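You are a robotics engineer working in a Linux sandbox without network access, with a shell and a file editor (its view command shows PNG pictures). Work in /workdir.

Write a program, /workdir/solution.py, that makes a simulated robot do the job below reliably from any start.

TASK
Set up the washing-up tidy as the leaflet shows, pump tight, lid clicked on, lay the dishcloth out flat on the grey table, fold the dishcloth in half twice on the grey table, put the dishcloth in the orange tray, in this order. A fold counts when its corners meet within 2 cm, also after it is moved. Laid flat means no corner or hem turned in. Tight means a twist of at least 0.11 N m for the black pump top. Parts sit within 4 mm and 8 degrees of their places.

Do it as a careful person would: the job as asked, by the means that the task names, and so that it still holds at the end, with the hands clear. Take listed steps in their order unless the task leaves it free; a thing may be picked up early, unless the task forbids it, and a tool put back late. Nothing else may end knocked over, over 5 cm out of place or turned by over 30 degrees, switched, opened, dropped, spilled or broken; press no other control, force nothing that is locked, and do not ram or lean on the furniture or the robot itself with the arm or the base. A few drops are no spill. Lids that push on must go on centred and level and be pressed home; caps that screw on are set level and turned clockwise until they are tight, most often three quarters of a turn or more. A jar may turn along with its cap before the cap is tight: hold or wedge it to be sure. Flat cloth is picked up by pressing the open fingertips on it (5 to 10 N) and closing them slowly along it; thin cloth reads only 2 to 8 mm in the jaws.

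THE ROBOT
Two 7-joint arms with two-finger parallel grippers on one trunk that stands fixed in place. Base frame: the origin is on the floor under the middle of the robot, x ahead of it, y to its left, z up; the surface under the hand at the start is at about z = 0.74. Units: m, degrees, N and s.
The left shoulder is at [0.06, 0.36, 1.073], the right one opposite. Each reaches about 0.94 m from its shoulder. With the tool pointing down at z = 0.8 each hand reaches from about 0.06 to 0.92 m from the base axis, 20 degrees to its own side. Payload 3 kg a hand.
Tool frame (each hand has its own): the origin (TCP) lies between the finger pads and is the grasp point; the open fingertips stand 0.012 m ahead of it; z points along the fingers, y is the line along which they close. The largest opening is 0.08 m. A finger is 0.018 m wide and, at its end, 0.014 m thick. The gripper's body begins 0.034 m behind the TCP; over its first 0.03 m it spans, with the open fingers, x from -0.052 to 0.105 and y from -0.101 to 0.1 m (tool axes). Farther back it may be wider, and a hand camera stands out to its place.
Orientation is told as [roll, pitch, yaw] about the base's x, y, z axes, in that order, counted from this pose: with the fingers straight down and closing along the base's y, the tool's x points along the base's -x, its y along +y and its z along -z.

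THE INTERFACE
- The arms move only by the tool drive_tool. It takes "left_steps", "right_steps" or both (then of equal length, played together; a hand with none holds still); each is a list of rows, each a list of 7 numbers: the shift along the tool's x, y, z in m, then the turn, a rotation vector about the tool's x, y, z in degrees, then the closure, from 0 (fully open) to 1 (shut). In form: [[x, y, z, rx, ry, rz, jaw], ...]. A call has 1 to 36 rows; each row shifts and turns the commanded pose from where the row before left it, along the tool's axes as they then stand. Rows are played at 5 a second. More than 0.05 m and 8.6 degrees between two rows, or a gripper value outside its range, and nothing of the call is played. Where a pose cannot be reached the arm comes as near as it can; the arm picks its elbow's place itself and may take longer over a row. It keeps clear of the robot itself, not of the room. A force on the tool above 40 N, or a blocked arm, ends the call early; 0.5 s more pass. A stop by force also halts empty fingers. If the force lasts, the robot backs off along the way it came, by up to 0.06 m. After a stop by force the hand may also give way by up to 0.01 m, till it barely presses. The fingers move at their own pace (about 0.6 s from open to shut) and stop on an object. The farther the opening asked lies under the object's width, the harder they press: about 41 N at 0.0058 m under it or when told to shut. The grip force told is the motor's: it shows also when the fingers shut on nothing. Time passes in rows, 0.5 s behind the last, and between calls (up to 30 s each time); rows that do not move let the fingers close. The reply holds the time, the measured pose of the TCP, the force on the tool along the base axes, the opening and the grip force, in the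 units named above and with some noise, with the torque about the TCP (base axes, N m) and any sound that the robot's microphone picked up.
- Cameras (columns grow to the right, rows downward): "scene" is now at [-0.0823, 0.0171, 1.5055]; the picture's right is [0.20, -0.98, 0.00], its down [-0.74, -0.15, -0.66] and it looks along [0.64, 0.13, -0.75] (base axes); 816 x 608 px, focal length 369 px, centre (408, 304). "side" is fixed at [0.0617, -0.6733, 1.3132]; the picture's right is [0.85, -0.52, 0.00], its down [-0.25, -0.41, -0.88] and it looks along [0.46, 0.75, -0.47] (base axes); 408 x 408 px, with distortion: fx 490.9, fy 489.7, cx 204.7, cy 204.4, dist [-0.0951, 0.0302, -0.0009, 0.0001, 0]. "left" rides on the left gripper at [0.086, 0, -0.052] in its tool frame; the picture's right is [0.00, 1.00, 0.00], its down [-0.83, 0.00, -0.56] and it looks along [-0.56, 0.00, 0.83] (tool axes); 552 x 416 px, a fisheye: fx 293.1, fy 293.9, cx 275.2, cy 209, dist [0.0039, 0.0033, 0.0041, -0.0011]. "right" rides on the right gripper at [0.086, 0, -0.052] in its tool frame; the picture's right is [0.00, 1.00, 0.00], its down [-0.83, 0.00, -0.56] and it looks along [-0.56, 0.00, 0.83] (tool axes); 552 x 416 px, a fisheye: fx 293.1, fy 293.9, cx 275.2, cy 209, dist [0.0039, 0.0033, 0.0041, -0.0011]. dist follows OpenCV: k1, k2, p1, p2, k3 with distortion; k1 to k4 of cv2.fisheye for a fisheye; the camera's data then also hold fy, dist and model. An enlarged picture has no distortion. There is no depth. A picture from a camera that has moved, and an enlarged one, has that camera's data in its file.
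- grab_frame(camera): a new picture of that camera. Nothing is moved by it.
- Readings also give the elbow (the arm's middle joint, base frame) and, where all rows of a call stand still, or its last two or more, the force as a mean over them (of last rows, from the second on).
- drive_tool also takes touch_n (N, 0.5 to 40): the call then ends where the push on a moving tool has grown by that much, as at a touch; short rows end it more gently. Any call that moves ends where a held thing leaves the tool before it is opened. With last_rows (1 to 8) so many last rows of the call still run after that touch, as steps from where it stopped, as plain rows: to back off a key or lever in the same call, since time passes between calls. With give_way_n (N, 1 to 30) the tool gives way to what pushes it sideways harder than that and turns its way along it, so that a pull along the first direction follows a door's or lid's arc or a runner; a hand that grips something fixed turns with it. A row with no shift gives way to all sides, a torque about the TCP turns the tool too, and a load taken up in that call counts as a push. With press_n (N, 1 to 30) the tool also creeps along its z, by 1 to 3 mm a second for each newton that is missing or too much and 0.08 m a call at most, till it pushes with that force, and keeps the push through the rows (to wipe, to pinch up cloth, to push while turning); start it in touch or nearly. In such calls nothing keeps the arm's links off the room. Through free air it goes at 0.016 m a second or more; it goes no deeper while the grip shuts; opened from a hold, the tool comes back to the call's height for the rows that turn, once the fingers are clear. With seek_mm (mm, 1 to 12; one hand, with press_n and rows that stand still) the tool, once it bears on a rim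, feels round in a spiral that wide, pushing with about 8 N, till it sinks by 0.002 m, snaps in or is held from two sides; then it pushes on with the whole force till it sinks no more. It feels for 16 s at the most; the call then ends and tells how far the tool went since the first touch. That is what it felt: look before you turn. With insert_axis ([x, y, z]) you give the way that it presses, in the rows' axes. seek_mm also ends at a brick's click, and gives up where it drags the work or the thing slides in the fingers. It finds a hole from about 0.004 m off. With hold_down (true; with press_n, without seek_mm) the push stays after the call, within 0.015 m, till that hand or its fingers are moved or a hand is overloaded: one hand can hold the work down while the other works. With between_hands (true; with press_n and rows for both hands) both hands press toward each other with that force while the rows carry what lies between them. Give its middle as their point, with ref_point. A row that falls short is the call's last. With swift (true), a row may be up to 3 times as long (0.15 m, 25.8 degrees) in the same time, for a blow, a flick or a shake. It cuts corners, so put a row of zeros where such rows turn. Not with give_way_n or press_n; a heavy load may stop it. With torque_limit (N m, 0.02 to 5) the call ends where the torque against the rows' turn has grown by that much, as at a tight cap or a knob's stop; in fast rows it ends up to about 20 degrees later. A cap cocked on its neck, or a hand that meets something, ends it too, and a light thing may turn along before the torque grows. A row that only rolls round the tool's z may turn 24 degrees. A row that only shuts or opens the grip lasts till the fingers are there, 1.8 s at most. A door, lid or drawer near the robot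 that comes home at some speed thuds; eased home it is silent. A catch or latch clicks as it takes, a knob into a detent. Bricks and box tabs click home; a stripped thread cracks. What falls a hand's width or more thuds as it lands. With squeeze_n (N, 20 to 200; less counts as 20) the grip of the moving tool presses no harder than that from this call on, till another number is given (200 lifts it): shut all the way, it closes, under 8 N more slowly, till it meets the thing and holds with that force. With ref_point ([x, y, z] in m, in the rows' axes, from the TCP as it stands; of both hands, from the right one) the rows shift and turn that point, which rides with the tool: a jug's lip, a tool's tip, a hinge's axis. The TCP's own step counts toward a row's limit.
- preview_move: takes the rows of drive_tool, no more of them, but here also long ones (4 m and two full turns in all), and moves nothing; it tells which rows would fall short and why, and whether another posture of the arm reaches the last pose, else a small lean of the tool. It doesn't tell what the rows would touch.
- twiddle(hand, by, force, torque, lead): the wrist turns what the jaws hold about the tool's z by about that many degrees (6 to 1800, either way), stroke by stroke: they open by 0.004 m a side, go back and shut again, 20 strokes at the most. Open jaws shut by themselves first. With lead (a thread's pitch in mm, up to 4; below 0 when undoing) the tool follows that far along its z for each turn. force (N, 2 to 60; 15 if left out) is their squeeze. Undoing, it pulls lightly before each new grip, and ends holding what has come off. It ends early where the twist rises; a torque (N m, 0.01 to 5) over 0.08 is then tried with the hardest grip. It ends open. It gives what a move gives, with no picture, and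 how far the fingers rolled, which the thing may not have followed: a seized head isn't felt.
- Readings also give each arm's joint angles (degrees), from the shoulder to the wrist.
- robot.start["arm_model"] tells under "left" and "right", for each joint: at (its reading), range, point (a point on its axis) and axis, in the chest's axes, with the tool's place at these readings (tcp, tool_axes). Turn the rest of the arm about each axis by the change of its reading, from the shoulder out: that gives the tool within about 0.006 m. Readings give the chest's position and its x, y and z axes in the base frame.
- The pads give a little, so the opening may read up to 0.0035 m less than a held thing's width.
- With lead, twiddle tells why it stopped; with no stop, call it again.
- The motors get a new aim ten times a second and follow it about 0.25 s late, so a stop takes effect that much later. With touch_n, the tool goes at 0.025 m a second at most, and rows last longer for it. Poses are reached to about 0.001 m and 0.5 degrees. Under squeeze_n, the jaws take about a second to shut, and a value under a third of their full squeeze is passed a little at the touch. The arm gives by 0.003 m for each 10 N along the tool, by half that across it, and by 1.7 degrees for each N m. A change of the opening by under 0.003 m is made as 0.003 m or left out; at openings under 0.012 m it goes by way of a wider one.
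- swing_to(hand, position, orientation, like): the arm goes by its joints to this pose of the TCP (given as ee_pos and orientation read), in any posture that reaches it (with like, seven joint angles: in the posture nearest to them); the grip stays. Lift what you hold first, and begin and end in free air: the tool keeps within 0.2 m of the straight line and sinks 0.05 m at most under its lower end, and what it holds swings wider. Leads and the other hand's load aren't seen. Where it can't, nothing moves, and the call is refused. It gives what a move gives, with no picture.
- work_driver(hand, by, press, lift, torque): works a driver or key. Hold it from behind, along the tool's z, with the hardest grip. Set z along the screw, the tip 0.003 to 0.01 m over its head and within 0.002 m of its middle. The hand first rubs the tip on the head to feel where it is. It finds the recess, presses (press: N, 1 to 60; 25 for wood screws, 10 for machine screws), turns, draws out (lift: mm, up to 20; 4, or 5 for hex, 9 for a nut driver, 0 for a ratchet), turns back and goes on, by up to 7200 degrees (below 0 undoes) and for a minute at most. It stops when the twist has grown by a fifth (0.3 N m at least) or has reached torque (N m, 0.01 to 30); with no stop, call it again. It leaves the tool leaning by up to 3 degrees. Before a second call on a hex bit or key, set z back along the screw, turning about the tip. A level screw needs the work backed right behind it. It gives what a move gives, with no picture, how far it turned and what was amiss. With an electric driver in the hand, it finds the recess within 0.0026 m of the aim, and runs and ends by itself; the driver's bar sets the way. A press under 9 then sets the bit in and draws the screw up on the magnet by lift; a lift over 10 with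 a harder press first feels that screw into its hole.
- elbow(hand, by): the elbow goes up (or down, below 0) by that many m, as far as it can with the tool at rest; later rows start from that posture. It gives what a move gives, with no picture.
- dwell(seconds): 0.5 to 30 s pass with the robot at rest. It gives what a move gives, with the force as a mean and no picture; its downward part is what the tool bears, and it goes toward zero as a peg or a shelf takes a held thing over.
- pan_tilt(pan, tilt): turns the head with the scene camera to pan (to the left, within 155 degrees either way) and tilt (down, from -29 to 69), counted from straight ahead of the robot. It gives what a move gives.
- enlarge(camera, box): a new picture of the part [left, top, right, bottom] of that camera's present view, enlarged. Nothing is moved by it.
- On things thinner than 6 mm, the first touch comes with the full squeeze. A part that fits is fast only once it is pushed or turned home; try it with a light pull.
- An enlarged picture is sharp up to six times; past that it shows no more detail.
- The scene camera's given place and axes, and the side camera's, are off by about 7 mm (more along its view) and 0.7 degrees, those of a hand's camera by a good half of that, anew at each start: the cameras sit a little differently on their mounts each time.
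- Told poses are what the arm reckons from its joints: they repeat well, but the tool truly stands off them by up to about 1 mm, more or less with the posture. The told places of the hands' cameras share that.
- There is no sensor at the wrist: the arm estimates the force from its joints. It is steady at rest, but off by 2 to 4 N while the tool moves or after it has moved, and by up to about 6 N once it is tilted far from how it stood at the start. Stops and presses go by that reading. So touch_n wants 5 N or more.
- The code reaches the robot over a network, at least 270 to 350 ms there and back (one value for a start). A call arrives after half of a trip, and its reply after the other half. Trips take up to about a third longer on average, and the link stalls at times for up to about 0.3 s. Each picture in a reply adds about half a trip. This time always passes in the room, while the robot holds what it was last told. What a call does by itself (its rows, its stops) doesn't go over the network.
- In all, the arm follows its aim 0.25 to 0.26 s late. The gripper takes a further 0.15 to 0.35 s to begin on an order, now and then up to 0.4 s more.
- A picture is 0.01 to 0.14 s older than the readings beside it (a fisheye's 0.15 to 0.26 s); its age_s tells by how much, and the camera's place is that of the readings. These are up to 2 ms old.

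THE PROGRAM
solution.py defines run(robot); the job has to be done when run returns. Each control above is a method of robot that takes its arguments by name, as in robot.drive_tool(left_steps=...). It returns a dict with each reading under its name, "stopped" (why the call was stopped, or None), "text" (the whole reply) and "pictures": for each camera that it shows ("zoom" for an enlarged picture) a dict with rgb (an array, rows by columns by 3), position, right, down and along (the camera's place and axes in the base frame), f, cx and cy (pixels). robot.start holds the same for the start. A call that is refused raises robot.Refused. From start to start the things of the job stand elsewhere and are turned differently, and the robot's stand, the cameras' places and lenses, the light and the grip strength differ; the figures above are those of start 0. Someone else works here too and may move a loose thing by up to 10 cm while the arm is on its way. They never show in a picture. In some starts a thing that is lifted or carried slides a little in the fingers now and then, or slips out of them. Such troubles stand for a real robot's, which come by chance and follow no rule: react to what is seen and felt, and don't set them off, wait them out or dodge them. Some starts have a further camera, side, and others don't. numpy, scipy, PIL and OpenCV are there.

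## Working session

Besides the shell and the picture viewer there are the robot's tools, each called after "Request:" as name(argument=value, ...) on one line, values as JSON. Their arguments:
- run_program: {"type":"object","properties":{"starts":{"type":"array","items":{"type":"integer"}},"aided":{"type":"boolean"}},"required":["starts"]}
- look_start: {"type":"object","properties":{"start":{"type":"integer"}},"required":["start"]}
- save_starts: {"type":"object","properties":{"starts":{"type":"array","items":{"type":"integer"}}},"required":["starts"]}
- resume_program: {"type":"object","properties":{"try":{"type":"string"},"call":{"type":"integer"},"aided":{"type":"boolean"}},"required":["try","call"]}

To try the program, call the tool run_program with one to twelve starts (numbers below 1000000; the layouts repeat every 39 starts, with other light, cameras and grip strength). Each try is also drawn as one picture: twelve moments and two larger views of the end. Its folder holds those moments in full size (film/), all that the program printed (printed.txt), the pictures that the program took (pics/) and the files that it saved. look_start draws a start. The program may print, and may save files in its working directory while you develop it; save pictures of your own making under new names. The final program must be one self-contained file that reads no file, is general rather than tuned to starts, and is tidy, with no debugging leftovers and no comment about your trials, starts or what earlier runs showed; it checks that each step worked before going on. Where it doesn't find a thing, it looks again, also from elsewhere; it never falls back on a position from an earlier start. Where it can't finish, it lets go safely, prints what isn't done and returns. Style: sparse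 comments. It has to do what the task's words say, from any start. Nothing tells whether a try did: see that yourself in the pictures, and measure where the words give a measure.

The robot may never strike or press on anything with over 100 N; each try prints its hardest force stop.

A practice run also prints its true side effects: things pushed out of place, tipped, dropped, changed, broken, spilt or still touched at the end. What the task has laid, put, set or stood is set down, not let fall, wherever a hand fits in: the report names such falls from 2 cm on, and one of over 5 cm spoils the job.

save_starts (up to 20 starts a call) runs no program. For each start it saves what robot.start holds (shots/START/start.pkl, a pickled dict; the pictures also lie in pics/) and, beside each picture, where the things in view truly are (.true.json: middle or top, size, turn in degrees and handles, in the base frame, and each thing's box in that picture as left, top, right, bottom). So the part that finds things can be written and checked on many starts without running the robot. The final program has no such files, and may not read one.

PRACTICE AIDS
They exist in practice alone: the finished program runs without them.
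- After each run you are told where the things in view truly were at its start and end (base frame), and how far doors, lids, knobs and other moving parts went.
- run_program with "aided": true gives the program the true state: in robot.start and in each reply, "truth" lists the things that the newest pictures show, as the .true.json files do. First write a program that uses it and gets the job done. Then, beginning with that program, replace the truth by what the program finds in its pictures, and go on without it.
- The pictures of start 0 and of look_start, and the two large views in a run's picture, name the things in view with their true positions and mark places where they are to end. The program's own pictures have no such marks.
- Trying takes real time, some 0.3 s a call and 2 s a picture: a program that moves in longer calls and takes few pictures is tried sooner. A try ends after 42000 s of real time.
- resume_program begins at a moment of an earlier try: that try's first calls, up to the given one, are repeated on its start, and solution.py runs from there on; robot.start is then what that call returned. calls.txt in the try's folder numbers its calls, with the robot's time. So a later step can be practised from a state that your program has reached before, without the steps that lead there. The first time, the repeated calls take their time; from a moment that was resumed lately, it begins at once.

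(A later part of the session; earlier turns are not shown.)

```bash
cd /workdir; cat src/d_parts.py; cat src/b_room.py
```

```text
# ---------------------------------------------------------------- seeing the parts

def hoop(radius, z, x=0.0, count=24):
    return radius * heading(np.arange(count) * 360 / count) + (x, 0, z)


def frame(length, width, z, count=40):
    square = hoop(1, 0, count=count)
    return square / np.abs(square).max(-1, keepdims=True) * (length / 2, width / 2, 0) + z * UP


def edge(bright, dark, weight=1.0):
    return [('contrast', bright, weight / 2), ('contrast', dark, -weight / 2)]


def rim(radius, z):
    return edge(hoop(radius, z, count=36), np.vstack([hoop(radius - 0.003, z), hoop(radius + 0.003, z)]), 1.5)


SIDES = (90, -90)


def flank(radius, low, high, angles=(145, 180, 215)):
    """Points on the upper side of a lying cylinder."""
    return np.array([radius * heading(a) + z * UP for a in angles for z in np.linspace(low, high, 7)])


def tin_section(grown):
    return np.vstack([flank(0.022 + grown, 0.005, 0.07, SIDES), lattice([0], np.linspace(-0.017, 0.017, 4), [-grown, 0.075 + grown])])


# How each thing looks: (map, points in the thing's frame, weight).
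LOOKS = {
    'base': [('wood', frame(0.206, 0.07, 0.022), 0.5), ('wood', frame(0.236, 0.1, 0.01), -0.3),
             *edge(*(np.vstack([hoop(r + side, 0.022, x) for x, r in WELLS.values()]) for side in (0.0013, -0.0013)))],
    'bottle': [('red', hoop(0.019, 0.076), 0.5), ('dark', hoop(0.006, 0.0993), 0.3), *edge(hoop(0.0117, 0.0993), hoop(0.009, 0.0993))],
    'dish': [('cream', hoop(0.0265, 0.028), 0.3), ('wood', hoop(0.032, 0.028), -0.1), *rim(0.0265, 0.028)],
    'tin': [('cream', hoop(0.012, 0.075), -0.3), ('dark', hoop(0.012, 0.075), 0.2), *rim(0.0205, 0.075)],
    'lid': [('wood', hoop(0.02, 0.017), 0.7), ('wood', hoop(0.028, 0.012), -0.5), ('dark', hoop(0.008, 0.017), -0.5),
            *edge(hoop(0.0212, 0.017), hoop(0.0238, 0.017))],
    'brush': [('wood', np.vstack([hoop(0.019, 0.03), hoop(0.012, 0.058)]), 0.5), ('wood', hoop(0.031, 0.02), -0.3), ('red', hoop(0.012, 0.058), -0.5),
              *edge(hoop(0.0148, 0.058), hoop(0.0172, 0.058), 0.4)],
    'block': [('wood', frame(0.043, 0.043, 0.056), 0.7), ('wood', frame(0.064, 0.064, 0.04), -0.4), ('dark', hoop(0.0015, 0.056), 0.3),
              *edge(frame(0.0454, 0.0454, 0.056), frame(0.0506, 0.0506, 0.056))],
    'pump head': [('black', np.vstack([hoop(0.012, 0.054, count=8), hoop(0.012, 0.063, count=8), hoop(0.005, 0.086, count=6)]), 0.6),
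                  ('black', lattice([0.016, 0.023, 0.03], [0], [0.086]), 0.15)],
    'tray': [('wood', frame(0.18, 0.23, 0.022), 1), ('wood', frame(0.21, 0.26, 0.012), -0.5), *edge(frame(0.187, 0.237, 0.022, 80), frame(0.193, 0.243, 0.022, 80), 0.5)],
    'lying bottle': [('red', np.vstack([flank(0.025, 0.004, 0.076), flank(0.012, 0.09, 0.096)[::3]]), 0.6), ('red', flank(0.032, 0.004, 0.074, SIDES), -0.2),
                     ('red', flank(0.02, 0.09, 0.1, SIDES), -0.15)],
    'lying brush': [('wood', np.vstack([flank(0.022, 0.003, 0.03, (130, 180, 230)), flank(0.014, 0.042, 0.06)]), 0.6), ('red', flank(0.02, 0.003, 0.06), -0.4),
                    ('wood', np.vstack([flank(0.023, 0.04, 0.06, SIDES), flank(0.03, 0.003, 0.03, SIDES)]), -0.4)],
    'lying tin': [('wood', flank(0.022, 0.005, 0.07), -0.5), ('dark', flank(0.022, 0.005, 0.07), -0.3), *edge(tin_section(-0.003), tin_section(0.003), 0.8),
                  ('sharp', tin_section(0), 0.4), ('sharp', tin_section(0.007), -0.3)]}
LOOKS['pump'] = LOOKS['pump head'] + [('contrast', lattice([0], [0], np.linspace(0.003, 0.035, 8)), 0.25)]
LOOKS.update({name + ' well': edge(hoop(r + 0.0013, 0.022, count=48), hoop(r - 0.0013, 0.022, count=48)) for name, (_, r) in WELLS.items()})
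# Cylinders whose outlines show: (foot, axis, radius, length, weight), with a negative weight for a bright one.
SHAPES = {'pump head': [((0, 0, 0.0503), UP, 0.0166, 0.0157, 0.5), ((0, 0, 0.081), UP, 0.0094, 0.0085, 0.35), ((0.008, 0, 0.0862), heading(0), 0.004, 0.0255, 0.45)]}
SHAPES['pump'] = SHAPES['pump head'] + [((0, 0, 0), UP, 0.003, 0.045, -0.4)]
# Turned parts as (height, radius), and the maps that tell their skylines: (map, distance outside the skyline, weight).
PROFILES = {'bottle': [(0, 0.025), (0.072, 0.025), (0.082, 0.021), (0.087, 0.0128), (0.0993, 0.0128)], 'tin': [(0, 0.022), (0.075, 0.022)],
            'brush': [(0, 0.0235), (0.022, 0.0213), (0.0225, 0.0227), (0.032, 0.0227), (0.038, 0.011), (0.05, 0.016), (0.058, 0.016), (0.064, 0.009)]}
SKYLINES = {'brush': [('wood', -0.001, 0.5), ('wood', 0.002, -0.5), ('sharp', 0, 0.2)], 'lying bottle': [('red', -0.002, 0.5), ('red', 0.002, -0.5), ('sharp', 0, 0.2)],
            'lying tin': [('contrast', -0.0015, 0.4), ('contrast', 0.002, -0.4), ('sharp', 0, 0.5), ('sharp', 0.004, -0.3)]}
SKYLINES['lying brush'] = SKYLINES['brush']
YAW_STEPS = {'base': np.arange(0, 360, 4.0), 'block': np.arange(0, 90, 10.0), 'tray': np.arange(0, 180, 5.0)}
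LEAST_FIT = {'base': 0.6, 'bottle': 0.9, 'dish': 0.6, 'tin': 0.6, 'lid': 0.6, 'block': 0.6, 'brush': 0.78, 'pump': 0.95, 'tray': 0.7,
             'pump head': 0.66, 'lying bottle': 0.76, 'lying brush': 0.84, 'lying tin': 0.55}


def outline(eye, foot, axis, radius, low, high):
    """Points round a cylinder as it shows from `eye`, for many poses at once."""
    height = ((eye - foot) * axis).sum(-1, keepdims=True)
    near = eye - foot - height * axis
    graze = np.arccos(np.minimum(radius / norm(near), 1))[:, None]
    arc, line = np.linspace(-0.8, 0.8, int(2 + 500 * radius)), np.linspace(low, high, int(3 + 200 * (high - low)))[1:-1]
    ends = [np.where(facing, np.pi + (np.pi - graze) * arc, graze * arc) for facing in (height < low, height > high)]
    angles = np.hstack(ends + [side * graze * np.ones_like(line) for side in (1, -1)])[..., None]
    along = vec(np.full_like(arc, low), np.full_like(arc, high), line, line)[:, None]
    near, axis = unit(near)[:, None], axis[:, None]
    return foot[:, None] + along * axis + radius * (np.cos(angles) * near + np.sin(angles) * np.cross(axis, near))


def skyline(profile, eye, grown):
    """Where sight lines from `eye` graze a turned part that has grown by so much; all in the part's frame."""
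    z, radius = np.transpose(profile) + [[0], [grown]]
    z[[0, -1]] += -grown, grown
    z = np.sort(z)
    points = np.vstack([hoop(np.interp(height, z, radius), height, count=60) for height in np.union1d(z, np.linspace(z[0], z[-1], 20))])
    rays = points[:, None] + np.linspace(-0.05, 0.05, 40)[:, None] * unit(points - eye)[:, None]
    return points[(norm(rays[..., :2]) > np.interp(rays[..., 2], z, radius, 0, 0) - 0.0002).all(1)]


def shades(rgb):
    return np.log(cv2.GaussianBlur(rgb, (0, 0), 0.7) + 4)


def table_shade(view):
    """The shade of the pixels that have the commonest tint."""
    samples = view.sample(ground_grid(vec(0.58, 0.22, TABLE), 0.14, 0.007), shades(view.rgb)).reshape(-1, 3)
    tints = samples - samples[:, 1:2]
    alike = norm(tints[:, None] - tints) < 0.03
    return np.median(samples[alike[alike.sum(1).argmax()]], 0)


class Sight(View):
    """A picture turned into maps of what its pixels look like; `grey` is the table's shade."""

    def __init__(self, picture, holder, mount, grey):
        super().__init__(picture, holder, mount)
        shade = shades(self.rgb) - grey
        red, _, blue = np.moveaxis(cv2.GaussianBlur(shade - shade[..., 1:2], (0, 0), 1), -1, 0)
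        light, pixels = shade.mean(-1), self.focal[0] / (self.pos[2] - TABLE - 0.02)
        ramp = lambda value, low, high: np.clip((value - low) / (high - low), 0, 1).astype(np.float32)
        smooth = cv2.GaussianBlur(light, (0, 0), 0.0006 * pixels)
        around = np.minimum(cv2.morphologyEx(smooth, cv2.MORPH_CLOSE, np.ones((int(0.075 * pixels),) * 2, np.uint8)), 0)
        self.maps = {'light': light.astype(np.float32), 'wood': ramp(red - blue, 0.17, 0.32), 'red': ramp(red, 0.255, 0.335), 'dark': ramp(-light, 0.4, 0.8),
                     'cream': ramp(red - blue, 0.04, 0.12), 'black': ramp(around - light, 0.3, 0.7) * ramp(np.hypot(red, blue), 0.25, 0.12),
                     'sharp': np.tanh(np.hypot(*np.gradient(smooth)) * 0.001 * pixels / 0.06).astype(np.float32),
                     'contrast': np.tanh((smooth - cv2.GaussianBlur(light, (0, 0), 0.003 * pixels)) / 0.1).astype(np.float32)}

    def match(self, name, pos, axes):
        """How well the thing would fit at each of these poses."""
        eye = (self.pos - pos[0]) @ axes[0]
        looks = LOOKS[name] + [(kind, skyline(PROFILES[name.split()[-1]], eye, grown), weight) for kind, grown, weight in SKYLINES.get(name, ())]
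        looks = [(kind, points @ np.swapaxes(axes, -1, -2) + pos[:, None], weight) for kind, points, weight in looks]
        for foot, axis, radius, length, weight in SHAPES.get(name, ()):
            looks += edge(*(outline(self.pos, pos + axes @ foot, axes @ axis, radius + d, -d, length + d) for d in (0.0012, -0.0012)), weight)
        return sum(weight * self.sample(points, self.maps[kind]).mean(-1) for kind, points, weight in looks)


def scan(name, sights, centre, half, turns, taken=(), lift=0.0, slack=0.006):
    """Free poses on a grid that fit better than those round them, the best first; each picture may be off by `slack`."""
    step = 0.002
    grid, planes, totals = ground_grid(centre, half, step), {}, []
    barred = -9.0 * (clearance(taken, balls(grid.reshape(-1, 3) + 0.005 * UP)[:, None]) < 0.008).reshape(grid.shape[:2])
    size = 2 * int(max(norm(points).max() for _, points, _ in LOOKS[name]) / step) + 5
    for axes in turns:
        kernels = {}
        for kind, points, weight in LOOKS[name]:
            for x, y, z in points @ axes.T:
                kernel = kernels.setdefault((kind, round((z + lift) / 0.004) * 0.004), np.zeros((size, size), np.float32))
                kernel[size // 2 - round(x / step), size // 2 - round(y / step)] += weight / len(points)
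        total = barred
        for n, sight in enumerate(sights):
            fit = 0
            for (kind, z), kernel in kernels.items():
                if (n, kind, z) not in planes:
                    planes[n, kind, z] = sight.sample(ground_grid(centre + z * UP, half + size // 2 * step, step), sight.maps[kind])
                fit = fit + cv2.matchTemplate(planes[n, kind, z], kernel, cv2.TM_CCORR)
            total = total + cv2.dilate(fit, disc(round(slack / step))) + 0.05 * fit
        totals.append(total.astype(np.float32))
    best, turn = np.max(totals, 0), np.argmax(totals, 0)
    peaks = sorted(zip(*np.nonzero(best == ndimage.maximum_filter(best, 21))), key=lambda peak: -best[peak])
    return [Pose(grid[peak] + lift * UP, turns[turn[peak]]) for peak in peaks[:6]]


def settle(name, sights, pose, reach, turn=0.0):
    """The pose nearby that fits best, and how well it fits."""
    random, pivot = np.random.default_rng(0), COLLAR * UP * (name == 'pump') + 0.04 * UP * (name != 'pump' and lies(pose))
    name = guise(name, pose)
    spread, count = vec(reach, reach, turn), 500 if turn else 250
    tries = spread * random.uniform(-1, 1, (6 * count, 3))
    for _ in range(9):
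        axes = spin(tries[:, 2:] * UP) @ pose.axes
        pos = on(pose, pivot) + tries * (1, 1, 0) - axes @ pivot
        fit = np.mean([sight.match(name, pos, axes) for sight in sights], 0)
        best, spread = tries[np.argsort(-fit)[:10]], spread * 0.6
        tries = np.vstack([best, np.repeat(best, count // 10, 0) + spread * random.normal(0, 0.25, (count, 3))])
    return Pose(pos[fit.argmax()], axes[fit.argmax()]), fit.max()


def lies(pose):
    return pose.axes[2, 2] < 0.7


def guise(name, pose):
    """The entry of LOOKS that suits the pose."""
    if name == 'pump':
        return name if lies(pose) else 'pump head'
    return 'lying ' + name if lies(pose) else name


def middle_of(name, pose):
    return on(pose, (COLLAR if name == 'pump' else ROUND[name][-1][-1] / 2) * UP)


def toppled(name, middle, yaw):
    """A round part on its side, with its top toward `yaw`."""
    return Pose(at_height(middle, TABLE + ROUND[name][0][0]) - ROUND[name][-1][-1] / 2 * heading(yaw), spin(yaw * UP) @ spin([0, 90, 0]))


def lying(collar, yaw, side, tipped):
    """A pump with its head toward `yaw` and its spout to one side; it rests on its collar or has tipped onto its head."""
    tilt, roll, height = (107.3, 78, 0.0188) if tipped else (90, 66, 0.017)
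    axes = spin(yaw * UP) @ spin([0, tilt, 0]) @ spin(side * roll * UP)
    return Pose(at_height(collar, TABLE + height) - COLLAR * axes[:, 2], axes)


def light_steps(sight, start, across, along):
    """Places on a line over the table top, and how the light rises there on most lines beside it."""
    places = start + np.arange(0, 0.3, 0.0005)[:, None] * across
    light = np.median(sight.sample(places[:, None] + np.linspace(0, 1, 60)[:, None] * along, sight.maps['light']), 1)
    return places, ndimage.gaussian_filter1d(light, 2, order=1)


class Eyes:
    """Finds things with the left hand's camera."""

    def __init__(self, body, room):
        self.body, self.room, self.hand = body, room, body.left
        self.mount, self.grey, self.fits = np.zeros(6), None, {}

    def look(self, wide=False):
        reply = self.body.call('grab_frame', camera='left') if wide else self.body.call('enlarge', camera='left', box=[110, 0, 440, 295])
        picture = reply['pictures']['left' if wide else 'zoom']
        if self.grey is None:
            self.grey = table_shade(View(picture))
        return Sight(picture, self.hand.axes, self.mount, self.grey)

    def visit(self, target, distance, leans=(0, 10, 20), yaws=np.arange(-180, 180, 15.0)):
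        solids = self.room.solids()
        self.hand.other.park(solids)
        self.hand.swing(self.hand.stations(viewpoints(target, distance, leans, yaws), solids, self.hand.gap, 0.0), solids)
        return self.look()

    def explore(self):
        """Finds the table and all that is on it, and how the camera sits on its mount."""
        room = self.room
        first = self.visit(vec(0.48, 0.3, TABLE), 0.5, yaws=(0, -15, 15))
        self.find_edges(first)
        self.survey(calibrate=True)
        first.correct(self.mount)
        self.find_edges(first)
        self.find_tray()
        self.find_cloth(vec(room.front + 0.26, room.wall - 0.5, TABLE))

    def find_edges(self, sight):
        places, rise = light_steps(sight, vec(0.2, 0.05, TABLE), heading(0), vec(0, 0.45, 0))
        steps = np.flatnonzero((rise > 0.035) & (rise == ndimage.maximum_filter1d(rise, 21)))
        if not len(steps):
            raise Trouble('the front edge of the table is not in view')
        self.room.front = places[steps[-1], 0]
        places, rise = light_steps(sight, vec(self.room.front + 0.02, 0.45, TABLE), heading(90), vec(0.25, 0, 0))
        self.room.wall = places[rise.argmin(), 1] + 0.01
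        log('edges %.4f %.4f' % (self.room.front, self.room.wall))  #DEV

    def find_tray(self):
        room = self.room
        places = [vec(room.front + x, room.wall - y, TABLE) for x, y in ((0.24, 0.72), (0.42, 0.76), (0.2, 0.6))]
        places.insert(0, room.things['tray'].pos if 'tray' in room.things else places[0])
        for centre, yaw in zip(places, (-45, 0, -30, -60)):
            sight = self.visit(centre, 0.5, (0, 10, 20, 30, 40, 50), yaw + np.array([0, 15, -15, 30, -30]))
            pose, fit = settle('tray', [sight], scan('tray', [sight], centre, 0.2, spin(YAW_STEPS['tray'][:, None] * UP), slack=0.002)[0], 0.006, 4)
            told('tray', pose, fit)  #DEV
            if fit > LEAST_FIT['tray']:
                room.things['tray'] = pose
                return pose
        raise Trouble('the tray is not in view')

    def find_cloth(self, centre):
        room = self.room
        places = [centre] + [vec(room.front + x, room.wall - y, TABLE) for y in (0.55, 0.75, 0.3) for x in (0.3, 0.05)]
        for _ in range(8):
            centre = places.pop(0) if places else centre
            try:
                outline = Outline(self.visit(centre, 0.47, (0, 10, 20, 30)), centre)
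            except Trouble:
                continue
            room.cloth = outline.spheres()
            told_cloth(outline)  #DEV
            if outline.whole:
                return outline
            places.insert(0, outline.centre)
        raise Trouble('cannot find the dishcloth')

    def survey(self, calibrate=False):
        """Finds the base and the parts that are not yet in it, from three sides."""
        room, self.fits = self.room, {}
        lost = [name for name in ('base', 'bottle', 'dish', 'tin', 'lid', 'block', 'brush', 'pump') if name not in room.fitted]
        for inset, yaws in ((0.25, (0, 80, -150)), (0.4, (-45, 45, -110)), (0.18, (-20, 110, -90))):
            centre, sights = vec(room.front + 0.23, room.wall - inset, TABLE), []
            for distance, leans, yaw in zip((0.5, 0.46, 0.46), ((0, 10, 20), (15, 5, 25), (10, 0, 20)), yaws):
                try:
                    sights.append(self.visit(centre, distance, leans, yaw + np.array([0, 15, -15, 30, -30])))
                except Trouble:
                    continue
            if len(sights) < 1 + calibrate:
                continue
            if calibrate:
                self.find_parts(sights, lost, centre)
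                self.calibrate(sights)
            lost, calibrate = self.find_parts(sights, lost, centre), False
            if not lost:
                return self.find_mouth(sights)
            if room.lifted:
                room.lifted.update(lost)
        raise Trouble('cannot find the ' + ', '.join(lost))

    def find_mouth(self, sights):
        """Looks closer at a lying tin, and tells its dark mouth from its bottom."""
        tin = self.room.things['tin']
        if lies(tin):
            with suppress(Trouble):
                sights = sights + [self.visit(middle_of('tin', tin), 0.35)]
            tin = settle('tin', sights, tin, 0.01, 40)[0]
            told('tin', tin, 9)  #DEV
            middle, yaws = middle_of('tin', tin), bearing(tin.axes[:, 2]) + np.array([0, 180])
            facing = lambda sight, yaw: unit(sight.pos - middle - 0.0375 * heading(yaw)) @ heading(yaw)
            with suppress(Trouble):
                sights = sights + [self.visit(middle, 0.3, (45, 35, 25, 15), lattice(yaws, (0, 20, -20, 40, -40)).sum(1))]
            sight, yaw = max(((sight, yaw) for sight in sights for yaw in yaws), key=lambda view: facing(*view))
            light = sight.sample(on(toppled('tin', middle, yaw), hoop(0.006, 0.075))[None], sight.maps['light']).mean()
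            log('   mouth light %.2f at %.0f facing %.2f' % (light, yaw, facing(sight, yaw)))  #DEV
            self.room.things['tin'] = toppled('tin', middle, yaw + 180 * (light > -0.8))

    def find_parts(self, sights, names, centre):
        """Searches round `centre`; gives the names of the things that do not show."""
        room, lost = self.room, []
        taken = [half_space(vec(room.front, 0, 0), AHEAD), half_space(vec(0, room.wall, 0), -LEFT)]
        taken += [solid for name, pose in room.things.items() if name not in names + room.fitted for solid in solids_of(name, pose)]
        for name in names:
            found = [settle(name, sights, guess, 0.008 + 0.004 * lies(guess), {'base': 4, 'block': 10, 'pump': 20}.get(name, 15 * lies(guess)))
                     for guess in self.guesses(name, sights, centre, taken)]
            hidden = [bool(room.fitted) if name == 'base' else name != 'pump' and pose.pos[2] > TABLE + 0.003 and not lies(pose) for pose, _ in found]
            fits = [fit / LEAST_FIT[guise(name, pose)] / (0.65 if partly else 1) for (pose, fit), partly in zip(found, hidden)]
            if name in room.lifted or name == 'base': log('   guesses', [(guise(name, p), round(f, 2)) for p, f in found][:9])  #DEV
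            pose, fit = found[np.argmax(fits)][0], max(fits)
            told(name, pose, fit)  #DEV
            if fit > min(self.fits.get(name, -9), 1):
                room.place(name, pose)
                self.fits[name] = fit
            if fit > 0.8:
                taken += solids_of(name, pose)
            if fit <= 1:
                lost.append(name)
        return lost

    def guesses(self, name, sights, centre, taken):
        """Rough poses of a thing: where it stands or lies free, and in or on its seat."""
        room = self.room
        taken = taken + ([] if name == 'base' else [half_space((room.leaflet_foot() + 0.02) * AHEAD, -AHEAD)])
        if name == 'pump':
            turns = [lying(centre, yaw, side, False).axes for yaw in range(0, 360, 15) for side in (1, -1)]
            rough = scan(name, sights, centre, 0.31, turns, taken, 0.017, 0.004)[0]
            poses = [lying(on(rough, COLLAR * UP), bearing(rough.axes[:, 2]), side, tipped) for side in (1, -1) for tipped in (False, True)]
            poses += [upright(room.things['block'].pos + 0.006 * UP, yaw) for yaw in range(0, 360, 40)]
        elif name == 'base' and room.fitted:
            known = room.things[name]
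            poses = [known] + scan(name, sights, known.pos, 0.12, spin(np.arange(-40, 41, 4)[:, None] * UP) @ known.axes, taken)[:1]
        else:
            poses = scan(name, sights, centre, 0.29, spin(YAW_STEPS.get(name, np.zeros(1))[:, None] * UP), taken)[:2]
        if name == room.offered:
            poses += [upright(room.seat(name) + high * UP, yaw) for high in (0, PARTS[name].rim) for yaw in range(0, 360, 40 if name == 'pump' else 360)]
        if name in room.lifted and 'lying ' + name in LOOKS:
            turns = [toppled(name, centre, yaw).axes for yaw in range(0, 180 if name == 'tin' else 360, 15)]
            rough = scan('lying ' + name, sights, centre, 0.31, turns, taken + [cluster(room.cloth)], ROUND[name][0][0], 0.004)
            ways = [(pose, 0) for pose in rough] if name == 'tin' else [(rough[0], 0), (rough[0], 180)]
            poses += [toppled(name, middle_of(name, pose), bearing(pose.axes[:, 2]) + turn) for pose, turn in ways]
        return poses

    def calibrate(self, sights):
        """The mount for which all pictures agree on where the rims are."""
        things = self.room.things
        rims = {**{name + ' well': (upright(on(things['base'], (x, 0, 0))), 0.022) for name, (x, _) in WELLS.items()},
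                **{name: (things[name], ROUND[name][-1][-1]) for name in ('bottle', 'dish', 'tin', 'lid')}}
        heights = np.array([TABLE + top for _, top in rims.values()])
        found = [[settle(name, [sight], pose, 0.012) for name, (pose, _) in rims.items()] for sight in sights]
        pixels = [sight.project(np.array([at_height(pose.pos, z) for (pose, _), z in zip(row, heights)])) for sight, row in zip(sights, found)]
        trust = np.array([[fit > LEAST_FIT.get(name, 0.4) for name, (_, fit) in zip(rims, row)] for row in found])[..., None] + 1e-6

        def misfit(mount):
            for sight in sights:
                sight.correct(mount)
            places = np.array([sight.on_plane(p, heights)[:, :2] for sight, p in zip(sights, pixels)])
            spacing = (norm(places[:, 0] - places[:, 2]) - WELLS['tin'][0] + WELLS['bottle'][0]) * trust[:, 0, 0] * trust[:, 2, 0]
            return vec((trust * (places - (trust * places).sum(0) / trust.sum(0))).ravel() / 0.0004, spacing / 0.0002, mount / usual)

        usual = np.repeat([0.004, 0.4], 3)
        self.mount = least_squares(misfit, np.zeros(6), x_scale=usual, loss='soft_l1').x
        log('mount', self.mount * np.repeat([1000, 1], 3), 'rms %.2f' % np.sqrt(np.mean(misfit(self.mount) ** 2)), 'trusted', trust.sum().round())  #DEV
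        for sight in sights:
            sight.correct(self.mount)

    def confirm(self, name, pose, reach=0.012, turn=0.0, share=1.0, sights=None):
        """The thing's pose, if it is about where it is expected."""
        found, fit = settle(name, sights or [self.look(wide=True)], pose, reach, turn)
        told(name, found, fit, pose)  #DEV
        if fit < share * LEAST_FIT[guise(name, pose)] or norm(found.pos - pose.pos) > 2 * reach:
            raise Trouble(f'the {name} is not where it was')
        return found
# ---------------------------------------------------------------- the things

# Round parts as stacked cylinders (radius, from, to) on their own z axis; the pump's spout lies along its x.
ROUND = {
    'bottle': [(0.025, 0, 0.076), (0.02, 0.076, 0.082), (0.013, 0.082, 0.0993)],
    'dish': [(0.028, 0, 0.028)],
    'brush': [(0.0235, 0, 0.03), (0.016, 0.03, 0.064)],
    'tin': [(0.022, 0, 0.075)],
    'lid': [(0.0225, 0, 0.017)],
    'pump': [(0.003, 0, 0.05), (0.017, 0.05, 0.066), (0.01, 0.066, 0.09)]}
BOXES = {'base': (0.216, 0.08, 0.022), 'block': (0.048, 0.048, 0.056), 'tray': (0.19, 0.24, 0.022)}
WELLS = {'bottle': (-0.07, 0.026), 'dish': (0.0, 0.029), 'tin': (0.07, 0.023)}
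STACKED = {'pump': ('bottle', 0.04), 'brush': ('dish', 0.004), 'lid': ('tin', 0.069)}
# In the leaflet's order: the heights to grip each part at, its width there, and how much higher it stands on the rim of its seat.
Part = namedtuple('Part', 'grips width rim')
PARTS = {'bottle': Part((0.069, 0.074), 0.05, 0.016), 'pump': Part((0.062,), 0.034, 0.0095), 'dish': Part((0.029,), 0.056, 0.016),
         'brush': Part((0.052,), 0.032, 0.024), 'tin': Part((0.052, 0.062), 0.044, 0.016), 'lid': Part((0.0185,), 0.045, 0.006)}
WELL_FLOOR = 0.006
COLLAR = 0.058


def upright(pos, yaw=0.0):
    return Pose(np.array(pos, float), spin(yaw * UP))


def on(pose, local):
    return pose.pos + np.asarray(local, float) @ pose.axes.T


def solids_of(name, pose):
    if name in BOXES:
        return [box(on(pose, UP * BOXES[name][2] / 2), BOXES[name], pose.axes)]
    solids = [cylinder(pose.pos, pose.axes[:, 2], *part) for part in ROUND[name]]
    if name == 'pump':
        solids.append(box(on(pose, (0.02, 0, 0.086)), (0.028, 0.008, 0.008), pose.axes))
    return solids


def spheres_of(name, pose):
    rims = [(r * np.cos(a), r * np.sin(a), z) for r, *ends in ROUND[name] for z in ends for a in np.arange(8) * np.pi / 4]
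    return balls(on(pose, rims), 0.002)


class Room:
    """What is known of where things are. The table stands square to the robot, between a wall on the left and a counter."""

    def __init__(self):
        self.things, self.fitted, self.lifted, self.offered = {}, [], set(), None
        self.front, self.wall = 0.24, 0.53
        self.cloth = np.zeros((0, 4))

    def solids(self, *without):
        solids = [half_space(TABLE * UP, UP), half_space(vec(0, self.wall, 0), vec(0, -1, 0)),
                  half_space(vec(self.front + 0.71, 0, 0), vec(-1, 0, 0)),
                  box(vec(self.front + 0.4, self.wall - 1.4, 0.5), (0.9, 1.0, 0.86)),
                  box(vec(-0.03, 0, TABLE / 2), (0.36, 1.1, TABLE)), cylinder(vec(-0.15, 0, 0), UP, 0.1, 0, 1.7)]
        if 'base' not in self.things:
            return solids + [box(vec(0.7, 0.1, TABLE), (0.9, 1.2, 0.25)), box(vec(0.9, 0.3, TABLE), (0.4, 0.8, 0.56))]
        solids.append(box(vec(self.leaflet_foot() + 0.096, self.wall - 0.29, TABLE + 0.1325), (0.012, 0.58, 0.335), spin([0, 36, 0])))
        if len(self.cloth) and 'cloth' not in without:
            solids.append(cluster(self.cloth))
        return solids + [s for name, pose in self.things.items() if name not in without for s in solids_of(name, pose)]

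    def leaflet_foot(self):
        """The leaflet leans back from a line behind the base."""
        return max(self.front + 0.45, on(self.things['base'], lattice([-0.108, 0.108], [-0.04, 0.04], [0]))[:, 0].max())

    def seat(self, name):
        if name in WELLS:
            return on(self.things['base'], (WELLS[name][0], 0, WELL_FLOOR))
        holder, height = STACKED[name]
        return self.things[holder].pos + height * UP

    def place(self, name, pose):
        """Notes where a thing is; what is fitted to the base goes along with it."""
        self.things[name] = pose
        for part in self.fitted * (name == 'base'):
            self.things[part] = Pose(self.seat(part), self.things[part].axes)
```

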